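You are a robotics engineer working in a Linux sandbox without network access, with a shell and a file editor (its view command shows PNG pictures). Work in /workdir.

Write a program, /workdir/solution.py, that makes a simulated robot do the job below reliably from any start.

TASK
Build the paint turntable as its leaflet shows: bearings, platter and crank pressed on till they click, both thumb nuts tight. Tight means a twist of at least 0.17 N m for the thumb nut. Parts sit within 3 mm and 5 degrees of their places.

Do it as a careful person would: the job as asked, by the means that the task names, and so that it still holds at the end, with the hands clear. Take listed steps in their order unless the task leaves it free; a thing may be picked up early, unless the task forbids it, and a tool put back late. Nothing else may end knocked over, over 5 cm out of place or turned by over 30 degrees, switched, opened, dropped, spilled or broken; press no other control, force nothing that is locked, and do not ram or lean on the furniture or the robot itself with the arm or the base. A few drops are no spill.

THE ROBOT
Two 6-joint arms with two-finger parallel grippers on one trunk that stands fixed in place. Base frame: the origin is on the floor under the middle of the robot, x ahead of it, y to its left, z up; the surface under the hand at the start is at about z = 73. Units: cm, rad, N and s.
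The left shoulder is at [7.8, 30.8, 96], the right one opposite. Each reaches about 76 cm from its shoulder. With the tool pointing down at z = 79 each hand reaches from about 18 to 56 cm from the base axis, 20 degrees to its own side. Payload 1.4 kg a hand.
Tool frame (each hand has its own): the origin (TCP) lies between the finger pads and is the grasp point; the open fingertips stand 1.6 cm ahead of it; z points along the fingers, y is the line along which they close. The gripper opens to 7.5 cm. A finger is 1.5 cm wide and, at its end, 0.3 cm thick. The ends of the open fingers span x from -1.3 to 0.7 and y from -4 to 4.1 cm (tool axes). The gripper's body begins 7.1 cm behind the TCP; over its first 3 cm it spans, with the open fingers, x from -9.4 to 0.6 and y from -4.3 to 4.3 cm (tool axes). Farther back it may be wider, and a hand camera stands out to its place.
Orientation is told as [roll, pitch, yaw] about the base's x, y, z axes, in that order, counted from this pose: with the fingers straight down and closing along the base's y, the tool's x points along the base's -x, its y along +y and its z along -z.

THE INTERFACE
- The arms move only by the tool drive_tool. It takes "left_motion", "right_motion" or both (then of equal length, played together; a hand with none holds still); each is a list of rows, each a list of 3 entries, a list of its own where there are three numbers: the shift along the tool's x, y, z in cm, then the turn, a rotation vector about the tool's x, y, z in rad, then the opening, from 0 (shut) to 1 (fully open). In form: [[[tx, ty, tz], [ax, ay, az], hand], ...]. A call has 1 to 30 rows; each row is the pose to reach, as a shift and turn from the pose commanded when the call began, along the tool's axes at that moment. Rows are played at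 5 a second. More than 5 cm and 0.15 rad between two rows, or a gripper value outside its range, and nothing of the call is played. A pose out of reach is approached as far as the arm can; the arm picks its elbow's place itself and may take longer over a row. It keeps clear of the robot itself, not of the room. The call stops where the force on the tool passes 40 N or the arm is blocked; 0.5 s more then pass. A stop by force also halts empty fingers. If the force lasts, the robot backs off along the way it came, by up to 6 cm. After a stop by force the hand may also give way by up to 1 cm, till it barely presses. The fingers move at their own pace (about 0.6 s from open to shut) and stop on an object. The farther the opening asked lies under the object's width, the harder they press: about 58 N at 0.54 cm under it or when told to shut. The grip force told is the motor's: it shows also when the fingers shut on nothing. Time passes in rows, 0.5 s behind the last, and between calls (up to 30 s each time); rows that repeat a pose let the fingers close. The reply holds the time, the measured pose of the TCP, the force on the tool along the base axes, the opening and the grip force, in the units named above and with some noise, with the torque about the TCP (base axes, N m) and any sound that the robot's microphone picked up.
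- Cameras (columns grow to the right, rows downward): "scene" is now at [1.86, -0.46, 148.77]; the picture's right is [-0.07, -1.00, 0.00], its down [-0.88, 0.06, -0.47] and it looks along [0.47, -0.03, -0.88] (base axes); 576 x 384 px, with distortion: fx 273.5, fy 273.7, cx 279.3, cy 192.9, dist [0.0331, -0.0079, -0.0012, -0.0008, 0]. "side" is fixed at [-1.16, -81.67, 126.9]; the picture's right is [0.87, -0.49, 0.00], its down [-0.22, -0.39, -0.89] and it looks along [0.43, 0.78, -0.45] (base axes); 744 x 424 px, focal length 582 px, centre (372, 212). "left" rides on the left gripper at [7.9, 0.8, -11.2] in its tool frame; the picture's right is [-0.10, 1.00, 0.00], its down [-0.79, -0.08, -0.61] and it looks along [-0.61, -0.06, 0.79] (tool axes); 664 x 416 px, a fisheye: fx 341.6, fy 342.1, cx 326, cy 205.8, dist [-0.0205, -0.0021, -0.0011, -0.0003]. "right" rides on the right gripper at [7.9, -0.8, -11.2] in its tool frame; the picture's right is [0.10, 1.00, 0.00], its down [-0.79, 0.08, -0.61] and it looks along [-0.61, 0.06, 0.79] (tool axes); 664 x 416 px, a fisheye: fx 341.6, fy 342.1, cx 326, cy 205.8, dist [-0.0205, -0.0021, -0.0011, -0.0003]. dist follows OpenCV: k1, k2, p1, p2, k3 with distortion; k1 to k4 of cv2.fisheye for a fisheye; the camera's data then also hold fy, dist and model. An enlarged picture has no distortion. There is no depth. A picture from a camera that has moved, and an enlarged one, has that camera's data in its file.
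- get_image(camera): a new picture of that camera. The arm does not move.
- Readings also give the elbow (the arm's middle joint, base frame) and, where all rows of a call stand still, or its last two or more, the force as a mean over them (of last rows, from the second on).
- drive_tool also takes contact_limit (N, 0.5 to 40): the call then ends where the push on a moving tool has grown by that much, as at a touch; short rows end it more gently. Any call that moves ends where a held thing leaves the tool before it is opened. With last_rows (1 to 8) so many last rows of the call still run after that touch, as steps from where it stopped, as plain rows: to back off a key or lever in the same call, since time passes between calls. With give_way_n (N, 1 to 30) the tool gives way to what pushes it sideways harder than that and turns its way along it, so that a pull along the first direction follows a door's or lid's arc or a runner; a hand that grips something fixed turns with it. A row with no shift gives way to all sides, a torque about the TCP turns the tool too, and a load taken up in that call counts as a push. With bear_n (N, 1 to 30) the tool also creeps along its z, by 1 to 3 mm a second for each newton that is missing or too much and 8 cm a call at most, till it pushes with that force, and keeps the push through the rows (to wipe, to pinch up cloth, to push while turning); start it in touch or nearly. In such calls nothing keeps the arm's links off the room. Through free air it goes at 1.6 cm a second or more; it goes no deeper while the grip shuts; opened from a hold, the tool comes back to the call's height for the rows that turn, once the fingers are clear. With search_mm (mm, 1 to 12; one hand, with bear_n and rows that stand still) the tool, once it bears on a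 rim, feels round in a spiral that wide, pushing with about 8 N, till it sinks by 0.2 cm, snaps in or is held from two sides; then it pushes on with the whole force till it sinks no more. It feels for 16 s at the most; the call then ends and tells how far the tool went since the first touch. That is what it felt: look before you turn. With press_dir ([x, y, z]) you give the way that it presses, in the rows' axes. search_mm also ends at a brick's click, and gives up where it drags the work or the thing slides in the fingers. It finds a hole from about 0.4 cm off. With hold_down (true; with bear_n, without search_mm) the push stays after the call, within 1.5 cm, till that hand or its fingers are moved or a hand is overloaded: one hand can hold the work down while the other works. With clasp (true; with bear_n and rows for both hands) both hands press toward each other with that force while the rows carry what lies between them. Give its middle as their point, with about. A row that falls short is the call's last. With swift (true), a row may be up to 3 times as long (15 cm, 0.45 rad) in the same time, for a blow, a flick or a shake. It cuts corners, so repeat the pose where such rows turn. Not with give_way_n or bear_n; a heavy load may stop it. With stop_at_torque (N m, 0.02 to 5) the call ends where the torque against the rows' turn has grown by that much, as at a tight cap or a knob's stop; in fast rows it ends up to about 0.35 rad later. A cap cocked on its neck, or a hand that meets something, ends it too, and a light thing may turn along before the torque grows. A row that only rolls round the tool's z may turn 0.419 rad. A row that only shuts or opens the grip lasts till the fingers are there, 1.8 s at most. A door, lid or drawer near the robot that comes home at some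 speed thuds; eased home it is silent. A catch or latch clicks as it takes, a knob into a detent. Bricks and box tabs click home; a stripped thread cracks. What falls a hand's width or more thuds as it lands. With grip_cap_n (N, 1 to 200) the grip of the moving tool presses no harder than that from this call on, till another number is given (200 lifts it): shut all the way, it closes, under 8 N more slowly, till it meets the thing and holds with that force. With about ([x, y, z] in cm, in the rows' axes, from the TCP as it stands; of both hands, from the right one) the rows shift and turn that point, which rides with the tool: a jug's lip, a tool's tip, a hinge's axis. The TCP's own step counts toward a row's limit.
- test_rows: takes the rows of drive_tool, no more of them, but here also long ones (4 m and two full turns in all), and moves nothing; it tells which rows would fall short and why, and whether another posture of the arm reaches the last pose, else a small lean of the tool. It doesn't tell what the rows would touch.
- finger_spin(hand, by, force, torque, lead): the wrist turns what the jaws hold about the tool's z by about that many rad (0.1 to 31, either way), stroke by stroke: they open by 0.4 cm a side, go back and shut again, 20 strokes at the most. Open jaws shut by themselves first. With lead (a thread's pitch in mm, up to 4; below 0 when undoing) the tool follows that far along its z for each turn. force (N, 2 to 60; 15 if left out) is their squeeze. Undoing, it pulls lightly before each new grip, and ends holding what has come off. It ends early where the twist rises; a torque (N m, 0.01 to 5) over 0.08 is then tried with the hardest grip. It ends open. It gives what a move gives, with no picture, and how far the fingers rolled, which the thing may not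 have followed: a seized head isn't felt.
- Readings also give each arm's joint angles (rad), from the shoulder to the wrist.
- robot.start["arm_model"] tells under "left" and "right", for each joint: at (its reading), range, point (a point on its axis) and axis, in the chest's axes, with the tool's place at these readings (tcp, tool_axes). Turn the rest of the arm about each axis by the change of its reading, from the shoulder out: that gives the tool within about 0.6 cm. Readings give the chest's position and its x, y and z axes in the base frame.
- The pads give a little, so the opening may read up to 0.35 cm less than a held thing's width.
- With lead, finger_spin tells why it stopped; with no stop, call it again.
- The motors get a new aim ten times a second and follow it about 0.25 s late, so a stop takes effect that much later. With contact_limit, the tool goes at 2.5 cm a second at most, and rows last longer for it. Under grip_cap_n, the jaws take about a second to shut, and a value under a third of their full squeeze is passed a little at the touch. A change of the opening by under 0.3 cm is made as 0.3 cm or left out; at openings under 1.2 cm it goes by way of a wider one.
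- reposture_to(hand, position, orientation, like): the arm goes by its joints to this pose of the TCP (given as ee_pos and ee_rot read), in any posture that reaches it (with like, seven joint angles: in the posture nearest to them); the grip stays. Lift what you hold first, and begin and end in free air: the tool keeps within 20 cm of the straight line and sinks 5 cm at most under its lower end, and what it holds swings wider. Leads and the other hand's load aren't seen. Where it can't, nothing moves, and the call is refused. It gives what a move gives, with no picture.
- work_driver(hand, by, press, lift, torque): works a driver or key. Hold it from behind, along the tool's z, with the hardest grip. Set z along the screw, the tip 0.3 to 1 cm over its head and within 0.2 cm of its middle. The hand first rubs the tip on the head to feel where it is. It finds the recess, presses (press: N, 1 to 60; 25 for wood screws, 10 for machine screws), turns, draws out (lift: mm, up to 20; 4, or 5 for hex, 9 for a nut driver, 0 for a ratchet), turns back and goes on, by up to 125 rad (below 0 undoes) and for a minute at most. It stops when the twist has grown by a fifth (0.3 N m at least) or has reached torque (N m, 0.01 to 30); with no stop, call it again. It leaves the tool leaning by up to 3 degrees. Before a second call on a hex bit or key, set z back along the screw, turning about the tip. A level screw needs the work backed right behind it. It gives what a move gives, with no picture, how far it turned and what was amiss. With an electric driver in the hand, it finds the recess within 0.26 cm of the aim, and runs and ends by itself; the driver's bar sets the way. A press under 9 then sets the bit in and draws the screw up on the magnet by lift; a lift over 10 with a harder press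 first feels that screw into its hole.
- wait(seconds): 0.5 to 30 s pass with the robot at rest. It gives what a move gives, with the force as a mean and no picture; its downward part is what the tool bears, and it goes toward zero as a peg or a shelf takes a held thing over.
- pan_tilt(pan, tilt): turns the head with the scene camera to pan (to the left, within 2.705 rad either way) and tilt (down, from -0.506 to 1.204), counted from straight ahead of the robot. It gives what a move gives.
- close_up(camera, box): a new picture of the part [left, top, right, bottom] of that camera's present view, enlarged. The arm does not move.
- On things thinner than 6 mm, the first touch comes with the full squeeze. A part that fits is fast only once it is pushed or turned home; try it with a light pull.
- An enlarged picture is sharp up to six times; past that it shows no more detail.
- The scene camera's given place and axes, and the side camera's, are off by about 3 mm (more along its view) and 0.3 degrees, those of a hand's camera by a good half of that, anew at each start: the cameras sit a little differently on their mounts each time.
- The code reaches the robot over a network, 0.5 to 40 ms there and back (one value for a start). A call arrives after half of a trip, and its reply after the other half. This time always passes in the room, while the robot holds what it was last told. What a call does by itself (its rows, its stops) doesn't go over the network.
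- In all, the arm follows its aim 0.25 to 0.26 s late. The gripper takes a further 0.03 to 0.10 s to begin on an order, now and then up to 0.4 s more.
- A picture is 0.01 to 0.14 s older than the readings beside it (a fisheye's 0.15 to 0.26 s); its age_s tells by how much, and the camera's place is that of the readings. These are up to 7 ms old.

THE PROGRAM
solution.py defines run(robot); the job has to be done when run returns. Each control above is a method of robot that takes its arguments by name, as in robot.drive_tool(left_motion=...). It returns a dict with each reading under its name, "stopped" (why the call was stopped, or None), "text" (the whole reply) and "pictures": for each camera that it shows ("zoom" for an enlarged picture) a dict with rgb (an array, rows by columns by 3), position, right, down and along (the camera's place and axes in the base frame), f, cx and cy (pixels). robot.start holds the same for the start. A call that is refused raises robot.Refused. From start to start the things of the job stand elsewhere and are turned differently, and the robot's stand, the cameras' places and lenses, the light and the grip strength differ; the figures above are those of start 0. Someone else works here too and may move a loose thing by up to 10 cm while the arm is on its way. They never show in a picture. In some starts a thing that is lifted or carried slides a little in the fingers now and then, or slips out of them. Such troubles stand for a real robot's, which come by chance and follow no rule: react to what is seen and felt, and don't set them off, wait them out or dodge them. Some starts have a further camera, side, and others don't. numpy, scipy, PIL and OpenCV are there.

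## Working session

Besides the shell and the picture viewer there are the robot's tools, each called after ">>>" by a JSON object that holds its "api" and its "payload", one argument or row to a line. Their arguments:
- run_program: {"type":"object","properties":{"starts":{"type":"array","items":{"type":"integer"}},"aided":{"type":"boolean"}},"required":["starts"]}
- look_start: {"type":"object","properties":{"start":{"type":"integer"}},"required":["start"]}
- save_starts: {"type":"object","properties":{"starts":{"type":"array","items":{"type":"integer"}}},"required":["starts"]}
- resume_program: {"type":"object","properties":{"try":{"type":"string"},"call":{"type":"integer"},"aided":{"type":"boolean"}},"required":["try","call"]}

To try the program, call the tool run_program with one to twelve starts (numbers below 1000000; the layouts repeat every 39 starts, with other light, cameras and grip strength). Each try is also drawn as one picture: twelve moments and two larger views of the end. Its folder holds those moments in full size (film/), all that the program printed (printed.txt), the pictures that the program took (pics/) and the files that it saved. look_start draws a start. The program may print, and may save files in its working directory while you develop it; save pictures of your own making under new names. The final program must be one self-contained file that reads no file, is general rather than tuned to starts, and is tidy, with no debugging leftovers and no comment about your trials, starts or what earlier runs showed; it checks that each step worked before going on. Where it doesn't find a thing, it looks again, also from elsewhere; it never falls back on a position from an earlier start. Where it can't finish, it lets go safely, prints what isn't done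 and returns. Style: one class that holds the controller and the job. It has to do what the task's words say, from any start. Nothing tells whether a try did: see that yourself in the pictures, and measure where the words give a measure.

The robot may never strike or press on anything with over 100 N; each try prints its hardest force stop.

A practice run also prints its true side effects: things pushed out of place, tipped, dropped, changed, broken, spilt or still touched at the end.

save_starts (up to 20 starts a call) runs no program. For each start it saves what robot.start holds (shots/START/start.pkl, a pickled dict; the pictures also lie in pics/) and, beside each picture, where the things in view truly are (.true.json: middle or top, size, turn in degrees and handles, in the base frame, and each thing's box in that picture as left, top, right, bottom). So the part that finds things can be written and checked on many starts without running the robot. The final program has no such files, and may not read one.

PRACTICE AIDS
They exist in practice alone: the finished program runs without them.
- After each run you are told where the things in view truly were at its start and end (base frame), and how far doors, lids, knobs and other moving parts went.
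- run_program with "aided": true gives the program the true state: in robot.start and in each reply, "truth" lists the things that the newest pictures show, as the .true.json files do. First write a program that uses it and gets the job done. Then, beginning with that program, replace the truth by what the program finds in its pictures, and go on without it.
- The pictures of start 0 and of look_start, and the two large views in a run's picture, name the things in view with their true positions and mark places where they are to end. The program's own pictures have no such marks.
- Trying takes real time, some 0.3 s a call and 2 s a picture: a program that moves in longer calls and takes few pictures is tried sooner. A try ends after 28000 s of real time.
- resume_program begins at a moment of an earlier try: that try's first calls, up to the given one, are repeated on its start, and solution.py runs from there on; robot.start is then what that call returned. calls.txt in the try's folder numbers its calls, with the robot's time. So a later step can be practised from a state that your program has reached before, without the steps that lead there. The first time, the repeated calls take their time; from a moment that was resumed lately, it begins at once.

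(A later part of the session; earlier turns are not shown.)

```bash
cd /workdir && ls && wc -l src/* && cat mk.sh
```

```text
__pycache__
dev
lg.sh
mk.sh
mont.py
pics
runs
sheet.py
shots
solution.py
src
start0
sub.py
summ.py
summ2.py
   181 src/10_geometry.py
    58 src/20_shapes.py
    91 src/25_parts.py
   234 src/30_vision.py
   182 src/35_survey.py
   193 src/40_planning.py
   205 src/50_control.py
   129 src/55_looking.py
   259 src/60_handling.py
    86 src/65_placing.py
   152 src/70_fitting.py
    65 src/75_nuts.py
    68 src/80_job.py
     4 src/90_run.py
  1907 total
#!/bin/sh
# mk.sh [dev script]: builds solution.py from src (with the dev wrapper and script if one is given)
cd /workdir
if [ -n "$1" ]; then cat src/[1-8]*.py dev/wrap.py "$1" > solution.py; else cat src/*.py > solution.py; fi
python -m py_compile solution.py
```

```bash
cd /workdir && cat src/10_geometry* src/20_shapes* src/25_parts*
```

```text
"""Builds the paint turntable: bearings, gears, sleeves, cover, thumb nuts, platter and crank.

Units are cm, rad, N and s. A pose is a 4 x 4 matrix; a shape is a list of convex pieces, each an array of corners.
"""
from types import SimpleNamespace

import cv2
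import numpy as np
from scipy.optimize import least_squares
from scipy.spatial import ConvexHull
from scipy.spatial.transform import Rotation

DEG = np.pi / 180
TABLE = 73.0
UP = np.array([0.0, 0.0, 1.0])
FULL_GRIP = 200
PAD = np.array([0.1, 0, 1.15])  # the middle of the grip, in the tool's frame
JOINTS = [0, 1, 3, 4, 5, 6]
PARK = np.array([-1.35, 0.05, 1.8, 1.15, np.pi / 2, 0])
STIFFNESS = np.array([8000, 8000, 8000, 1000, 1000, 1000.0])
inv = np.linalg.inv
norm = np.linalg.norm


# ---------------------------------------------------------------- poses

def pose(shift=(0, 0, 0), turn=(0, 0, 0)):
    """The pose with this origin and this rotation vector."""
    result = np.eye(4)
    result[:3, :3] = cv2.Rodrigues(np.asarray(turn, float))[0]
    result[:3, 3] = shift
    return result


def spin(angle):
    return pose(turn=(0, 0, angle))


def lifted(place, height):
    return pose((0, 0, height)) @ place


def twist(place):
    """Origin and rotation vector of a pose, as six numbers."""
    return np.r_[place[:3, 3], Rotation.from_matrix(place[:3, :3]).as_rotvec()]


def apply(place, points):
    return np.asarray(points, float) @ place[:3, :3].T + place[:3, 3]


def carried(places, points):
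    """The same points in each of an array of poses."""
    places = places.astype(np.float32)
    return points.astype(np.float32) @ places[:, :3, :3].transpose(0, 2, 1) + places[:, None, :3, 3]


def heading(place):
    return np.arctan2(place[1, 0], place[0, 0])


def lean(place):
    """The angle between a pose's z axis and the vertical."""
    return np.arccos(np.clip(place[2, 2], -1, 1))


def wrap(angle, period=2 * np.pi):
    return (angle + period / 2) % period - period / 2


def level(place):
    """A pose set upright where it is."""
    return pose(place[:3, 3]) @ spin(heading(place))


def swung(place):
    """A pose with the same origin and z axis, but not turned about that axis."""
    axis = np.cross(UP, place[:3, 2]) + [1e-12, 0, 0]
    return pose(place[:3, 3], axis / norm(axis) * lean(place))


def between(first, last, count):
    """Poses along the straight line and the shortest turn from one pose to another."""
    shift, turn = last[:3, 3] - first[:3, 3], twist(inv(first) @ last)[3:]
    return np.array([pose(share * shift) @ first @ pose(turn=share * turn) for share in np.linspace(0, 1, count)])


def tool_pose(point, yaw, tilt):
    """Fingers down, then tipped forward by tilt about their closing line, then turned by yaw."""
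    return pose(point) @ spin(yaw) @ pose(turn=(0, np.pi - tilt, 0))


# ---------------------------------------------------------------- the arms' kinematics

def forward(arm, angles):
    """Tool poses and Jacobians for one set of joint angles or an array of them."""
    angles = np.asarray(angles, float)
    link = np.broadcast_to(pose(arm.origin), angles.shape[:-1] + (4, 4))
    axes, points = [], []
    for joint in range(6):
        axes.append(link[..., :3, :3] @ arm.axes[joint])
        points.append(link[..., :3, :3] @ arm.points[joint] + link[..., :3, 3])
        angle = (angles[..., joint] - arm.zero[joint])[..., None, None]
        screw = arm.screws[joint]
        link = link @ (np.eye(4) + np.sin(angle) * screw + (1 - np.cos(angle)) * (screw @ screw))
    tool = link @ arm.tool
    axes, points = np.stack(axes, -1), np.stack(points, -1)
    return tool, np.concatenate([np.cross(axes, tool[..., :3, 3:] - points, axis=-2), axes], -2)


def solve_joints(arm, tools, guess=None, offset=0):
    """Joint readings for an array of tool poses, and how far each set stays inside the joints' ranges.

    offset is what the true angles exceed the readings by.
    """
    tools = np.asarray(tools).reshape(-1, 4, 4)
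    if guess is None:
        wrist = tools[:, :3, 3] - 24 * tools[:, :3, 2] - arm.points[0]
        bearing = np.arctan2(wrist[:, 1], wrist[:, 0])
        yaw = np.arctan2(-tools[:, 0, 1], tools[:, 1, 1])
        angles = np.tile([0, 0.7, 1.7, 0.6, np.pi / 2, 0], (len(tools), 1))
        angles[:, 0] = bearing * arm.axes[0, 2]
        angles[:, 5] = wrap(yaw - bearing) * -arm.axes[0, 2]
    else:
        angles = np.broadcast_to(guess, (len(tools), 6)).copy()
    for _ in range(25):
        now, jacobian = forward(arm, angles + offset)
        turn = Rotation.from_matrix(tools[:, :3, :3] @ now[:, :3, :3].transpose(0, 2, 1)).as_rotvec()
        error = np.c_[tools[:, :3, 3] - now[:, :3, 3], turn]
        if np.abs(error).max() < 1e-5:
            break
        step = np.linalg.solve(jacobian, error[..., None])[..., 0]
        angles += step / np.maximum(1, np.abs(step).max(1, keepdims=True) / 0.35)
        angles[:, 2] = np.maximum(angles[:, 2], 0.3)
    room = np.minimum(angles - arm.limits[:, 0], arm.limits[:, 1] - angles).min(1)
    return angles, np.where(np.abs(error).max(1) < 1e-3, room, -1)


def nearest_joints(arm, tool, guess):
    """The readings within the joints' ranges that come nearest to a pose; its tilt gives way before the pads' place."""
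    def misses(angles):
        return twist(inv(tool @ pose(PAD)) @ forward(arm, angles + arm.offset)[0] @ pose(PAD)) * [1, 1, 1, 2, 2, 2]

    low, high = arm.limits.T
    return least_squares(misses, np.clip(guess, low + 1e-4, high - 1e-4), bounds=(low, high)).x


def make_arm(name, start):
    """The kinematic model and the controller's state of one arm."""
    model, chest = start['arm_model'][name], np.array(start['chest position'])
    axes = np.array(model['axis'])[JOINTS]
    axes /= norm(axes, axis=1, keepdims=True)
    points = np.array(model['point'])[JOINTS] + chest
    screws = np.zeros((6, 4, 4))
    screws[:, :3, :3] = np.cross(np.eye(3), axes[:, None])
    screws[:, :3, 3] = np.cross(points, axes)
    tool = pose(np.array(model['tcp']) + chest, Rotation.from_matrix(np.array(model['tool_axes']).T).as_rotvec())
    limits = np.array(model['range'])[JOINTS] + [0.01, -0.01]
    stops = limits.copy()
    limits[2, 0], stops[2, 0] = 0.42, 0.33  # the elbow is never stretched quite straight
    zero = np.array(model['at'])[JOINTS]
    return SimpleNamespace(name=name, axes=axes, points=points, screws=screws, tool=tool, limits=limits, stops=stops, zero=zero,
                           read=zero.copy(), aim=zero.copy(), origin=np.zeros(3), offset=np.zeros(6), sag=np.zeros(6),
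                           friction=np.array([0.42, 1.35, 0.9, 0.7, 0.7, 0.6]) * DEG,
                           breakaway=np.array([0.8, 2.0, 1.4, 1.15, 1.15, 0.9]) * DEG,
                           opening=7.5, width=7.5, squeeze=FULL_GRIP, mount=None, held=None, grip=None, span=None,
                           clarity=1.0)


def joint_offsets(arm, seen, prior):
    """The offsets that make (readings, pose in the tool's frame) of a level thing agree, and that thing's pose."""
    def placed(values):
        return pose(values[6:9]) @ prior @ spin(values[9])

    def misses(values):
        views = [twist(inv(placed(values)) @ forward(arm, read + values[:6])[0] @ local) for read, local in seen]
        return np.r_[(np.array(views) / [0.2, 0.2, 0.2, 0.012, 0.007, 0.007]).ravel(),
                     values / ([2.5 * DEG] * 6 + [0.4, 0.4, 0.25, 0.008])]

    values = least_squares(misses, np.r_[arm.offset, 0, 0, 0, 0]).x
    return values[:6], placed(values)
# ---------------------------------------------------------------- shapes

def ring(radius, z, x=0.0, corners=40):
    angles = np.arange(corners) * 2 * np.pi / corners
    return np.c_[x + radius * np.cos(angles), radius * np.sin(angles), np.full(corners, float(z))]


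def turned(*profile, x=0.0, corners=40):
    """A convex solid of revolution from (radius, height) pairs."""
    return np.vstack([ring(radius, z, x, corners) for radius, z in profile])


def block(xs, ys, zs):
    return np.array([[x, y, z] for x in xs for y in ys for z in zs], float)


def skin(pieces, spacing):
    """Points spread over the faces of convex pieces."""
    points = []
    for piece in pieces:
        for triangle in piece[ConvexHull(piece).simplices]:
            count = int(norm(triangle - np.roll(triangle, 1, 0), axis=1).max() / spacing) + 1
            shares = np.array([[i, j, count - i - j] for i in range(count + 1) for j in range(count + 1 - i)])
            points.append(shares @ triangle / count)
    points = np.vstack(pieces + points)
    return points[np.unique(np.round(points / spacing), axis=0, return_index=True)[1]]


def patch(pieces, tone, behind=(), within=(), facing=0):
    """An area of one colour: its pieces, the tone that is higher inside than outside, pieces that may hide it,
    openings through which alone it is seen, and 1 or -1 if it is seen only from above or only from below."""
    return SimpleNamespace(pieces=pieces, tone=tone, behind=list(behind), within=list(within), facing=facing)


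BLUE, GREEN, YELLOW = np.array([-1, 0, 1.0]), np.array([-0.5, 1, -0.5]), np.array([0.5, 0.5, -1])
RED, DARK, PALE, ANY = np.array([1, -1.0, 0]), np.full(3, -0.25), np.array([-0.9, 0.1, 1.1]), np.zeros(3)

FINGER = [np.array([[x, y, z] for x, ys, z in corners for y in ys]) for corners in (
    [(0.62, (0, 0.28), 1.6), (-0.52, (0, 0.28), 1.6), (0.63, (0, 0.77), -1.13), (-2.96, (0.07, 0.55), -1.13)],
    [(0.63, (0, 0.77), -1.13), (-2.96, (0.07, 0.55), -1.13), (0.64, (0.19, 2.42), -5.1), (-5, (0.14, 2.2), -5.1)])]
FINGER_WEB = [np.array([[x, y, z] for x, ys, z in corners for y in ys]) for corners in (
    [(-0.58, (0, 0.28), 1.6), (-2.7, (0.1, 0.5), -0.3), (-5, (0.2, 1.0), -2.3), (-5, (0.2, 2.2), -5.1)],
    [(-5, (0.2, 1.0), -2.3), (-9.9, (0.2, 2.0), -4.1), (-9.9, (0.2, 2.4), -7), (0.6, (0.2, 2.4), -7),
     (0.6, (0.2, 2.4), -5.1)])]
PALM = [block((-10, 0.7), (-4.3, 4.3), (-8.6, -5.9)), turned((3.1, -8.6), (4.2, -28), x=-4.4, corners=12)]
CAMERA = [block((7.3, 10.3), (-2.2, 2.2), (-13.8, -10.8)), block((-1, 8), (-1.3, 1.3), (-12.9, -12))]
PLATFORM_EDGE = np.array([15.2, 89.3])
FINGER_SKIN = np.vstack([skin(FINGER[:1], 0.5), skin(FINGER[1:] + FINGER_WEB, 1.2)])
BODY_SKIN = skin(PALM + CAMERA, 2.0)


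def fingers(width):
    return [(piece + [0, width / 2, 0]) * [1, side, 1] for piece in FINGER for side in (1, -1)]


def hand_points(width):
    finger = FINGER_SKIN + [0, width / 2, 0]
    return np.vstack([finger, finger * [1, -1, 1], BODY_SKIN])


# ---------------------------------------------------------------- the kit; each part's origin is the middle of its foot

def gear_pieces(teeth, hexagon):
    pitch = teeth / 10
    tooth = np.array([[pitch + x, side * y, z] for side in (1, -1) for x, y, zs in (
        (-0.28, 0.12, (1.135, 2.02)), (-0.02, 0.133, (1.135, 2.02)), (0.18, 0.043, (1.135, 2.02)),
        (0.095, 0.015, (0.985, 2.17)), (-0.28, 0.025, (0.985, 2.17))) for z in zs])
    pieces = [turned((0.39, 0), (0.49, 0.1), (0.49, 1)), turned((pitch - 0.24, 0.985), (pitch - 0.24, 2.17))]
    if hexagon:
        pieces += [turned((0.59, 2.17), (0.59, 3.35)), turned((0.58, 3.35), (0.58, 4.41), (0.36, 4.68), corners=6)]
    else:
        pieces += [turned((0.59, 2.17), (0.59, 3.15), (0.42, 3.37))]
    return pieces + [apply(spin(2 * np.pi * k / teeth), tooth) for k in range(teeth)]


def kind(name, pieces, patches, spot, colour, least, period=0.0, bulk=None, fill=0.7):
    """A sort of part.

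    spot is the length, width and height of the area that shows it up, colour its ranges of yellow, red and dark
    against the table, least the lowest score of a fit that counts as a find, period the turn after which it
    looks the same (0 if it is round), and fill the least share of its outline that has its colour.
    """
    corners = np.vstack(pieces)
    return SimpleNamespace(name=name, pieces=pieces, patches=patches, spot=spot, colour=np.array(colour), least=least,
                           period=period, bulk=bulk or pieces, fill=fill, corners=corners, height=corners[:, 2].max(),
                           middle=(corners.min(0) + corners.max(0)) / 2)


def gear_kind(name, teeth, hexagon, tone, colour):
    pieces = gear_pieces(teeth, hexagon)
    bulk = [turned((teeth / 10 + 0.2, 1), (teeth / 10 + 0.2, 2.17)), turned((0.6, 0), (0.6, 4.68 if hexagon else 3.37))]
    return kind(name, pieces, [patch(pieces, tone)], (teeth / 5, teeth / 5, 1.6), colour, 0.36, 2 * np.pi / teeth, bulk)


POCKETS, STUDS = (-4.265, 0.39, 3.83), (-9.48, 9.48)
GREY, BRASS = [(-0.5, -0.15), (-0.2, 0), (-0.6, 0.15)], [(0.2, 3), (-0.1, 0.32), (-0.5, 1.2)]
PLATE = [block((-11.25, 11.25), (-3, 3), (-1.6, 0))]
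POSTS = [turned((0.285, 0), (0.285, 3.82), (0.185, 3.92), x=x, corners=16) for x in STUDS]
BASE = kind('base', PLATE + POSTS,
            [patch([PLATE[0][1::2]], PALE, POSTS), patch([ring(1.42, 0, x) for x in POCKETS], ANY, POSTS), patch(POSTS, ANY)],
            (22.5, 6, 1.6), GREY, 0.25, 2 * np.pi)
RACE = [turned((1.23, 0), (1.3, 0.07), (1.3, 0.73), (1.23, 0.8))]
BEARING = kind('bearing', RACE, [patch([ring(1.112, 0.8)], RED, facing=1), patch([ring(0.727, 0.8)], -RED, facing=1), patch(RACE, ANY)],
               (2.3, 2.3, 0.8), [(-0.3, 0.6), (0.2, 2), (-0.3, 1)], 0.3)
GEARS = [gear_kind('blue gear', 26, True, BLUE, [(-3, -0.6), (-2, -0.2), (-0.2, 2)]),
         gear_kind('yellow gear', 20, False, YELLOW, [(0.35, 3), (-0.15, 0.2), (-0.5, 1.2)]),
         gear_kind('green gear', 14, True, GREEN, [(-0.45, 1.2), (-3, -0.4), (0, 2)])]
TUBE = [turned((0.74, 0), (0.79, 0.05), (0.79, 1.95), (0.74, 2))]
SLEEVE = kind('sleeve', TUBE, [patch(TUBE, DARK), patch([ring(0.45, 2)], DARK, facing=1)], (1.8, 1.8, 1.2),
              [(-0.7, 0.9), (-0.3, 0.16), (0.45, 3)], 0.42)
PANE = [block((-10.65, 10.65), (-1.59, 1.59), (0, 0.8))]
BORES = [[ring(0.645, z, x) for x in POCKETS] + [ring(0.34, z, x) for x in STUDS] for z in (0.19, 0.66)]
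COVER = kind('cover', PANE, [patch(PANE, BLUE), patch(BORES[0], -BLUE, within=BORES[1]), patch(BORES[1], -BLUE, within=BORES[0])],
             (21.3, 3.4, 1.8), [(-0.6, -0.13), (-0.4, -0.1), (-0.4, 0.4)], 0.28, 2 * np.pi)
KNOB = [turned((1.12, 0.34), (1.2, 0.42), (1.2, 1.32), (1.12, 1.4)), turned((0.74, 0), (0.74, 0.34))]
NUT = kind('thumb nut', KNOB,
           [patch(KNOB, YELLOW), patch([ring(0.41, 1.4)], ANY, facing=1), patch([ring(1.16, 1.37)], ANY, facing=1),
            patch([ring(0.41, 0)], ANY, facing=-1), patch([ring(0.72, 0)], ANY, facing=-1)],
           (2.5, 2.5, 0.9), BRASS, 0.44, fill=0.35)
DISC = [turned((2.73, 1.2), (2.8, 1.27), (2.8, 2.04), (2.74, 2.1)), turned((1.21, 0), (1.24, 0.03), (1.24, 1.2))]
PLATTER = kind('platter', DISC, [patch(DISC, ANY), patch([ring(2.74, 2.1)], PALE - DARK, facing=1),
                                 patch([ring(2.445, 2.1)], DARK, facing=1), patch([ring(2.35, 2.1)], -DARK, facing=1)],
               (5.6, 5.6, 1.8), GREY, 0.24)
LEVER = [turned((0.94, 0), (1, 0.06), (1, 1.54), (0.94, 1.6)),
         np.vstack([block((0.5, 3.46), (-0.58, 0.58), (0, 0.8)), block((0.5, 3.46), (-0.64, 0.64), (0.06, 0.74))])]
HANDLE = [turned((0.63, 0.8), (0.63, 2.82), (0.45, 3), x=2.8)]
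CRANK = kind('crank', LEVER + HANDLE, [patch(LEVER, RED, HANDLE), patch(HANDLE, DARK, LEVER)],
             (4, 4, 1), [(-0.2, 1.3), (0.5, 3), (0, 2)], 0.52, 2 * np.pi)
# The crank can be gripped along these of its axes, at these middles and with these widths.
CRANK_SPANS = [(0, (1.23, 0, 0.8), 4.46), (1, (0, 0, 0.8), 2), (2, (0, 0, 0.8), 1.6), (2, (2.8, 0, 1.5), 3), (0, (2.8, 0, 2.3), 1.26)]
CLICKING, KEYED = (BEARING, PLATTER, CRANK), (PLATTER, CRANK)
KIT = [BASE, COVER, *GEARS, PLATTER, CRANK, BEARING, BEARING, BEARING, SLEEVE, SLEEVE, NUT, NUT]

# How each part is gripped: the lowest height for the fingertips, the width between the pads, the places along the
# part's x, the headings of the hand (all for a round grip), and the lean from which the part still settles on its foot.
for kinds, floor, width, places, headings, settles in (
        ([BEARING], 0.22, 2.6, [0], None, 45), (GEARS, 2.5, 1.18, [0], None, 45), ([SLEEVE], 0.7, 1.58, [0], None, 22),
        ([COVER], 0.05, 3.2, [0, -2, 2, -4, 4], [0, np.pi], 30), ([NUT], 0.45, 2.4, [0], None, 28),
        ([PLATTER], 1.1, 5.6, [0], None, 25), ([CRANK], 0.35, 4.46, [1.23], [np.pi / 2, -np.pi / 2], 27)):
    for each in kinds:
        each.hold = SimpleNamespace(floor=floor, width=width, places=places, headings=headings, settles=settles * DEG)

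# The leaflet: each part with its place along the base, and the heights of its foot when seated and at first touch.
LEAFLET = ([(BEARING, x, -0.5, -0.07) for x in POCKETS] + [(gear, x, -0.5, 0.22) for gear, x in zip(GEARS, POCKETS)]
           + [(SLEEVE, x, 0, 3.8) for x in STUDS] + [(COVER, 0, 2, 3.95)] + [(NUT, x, 2.8, 3.9) for x in STUDS]
           + [(PLATTER, POCKETS[0], 2.95, 4.1), (CRANK, POCKETS[2], 2.95, 4.1)])
HEXAGON_END = [turned((0.55, 3.3), (0.55, 4.41), (0.33, 4.68), corners=16)]
SHAFT_ENDS = [patch(HEXAGON_END, BLUE), patch([ring(0.59, 3.2)], YELLOW), patch(HEXAGON_END, GREEN)]
COVER_REST = [block((-8, 8), (-2.8, 2.8), (-1.2, 0.3))]
```

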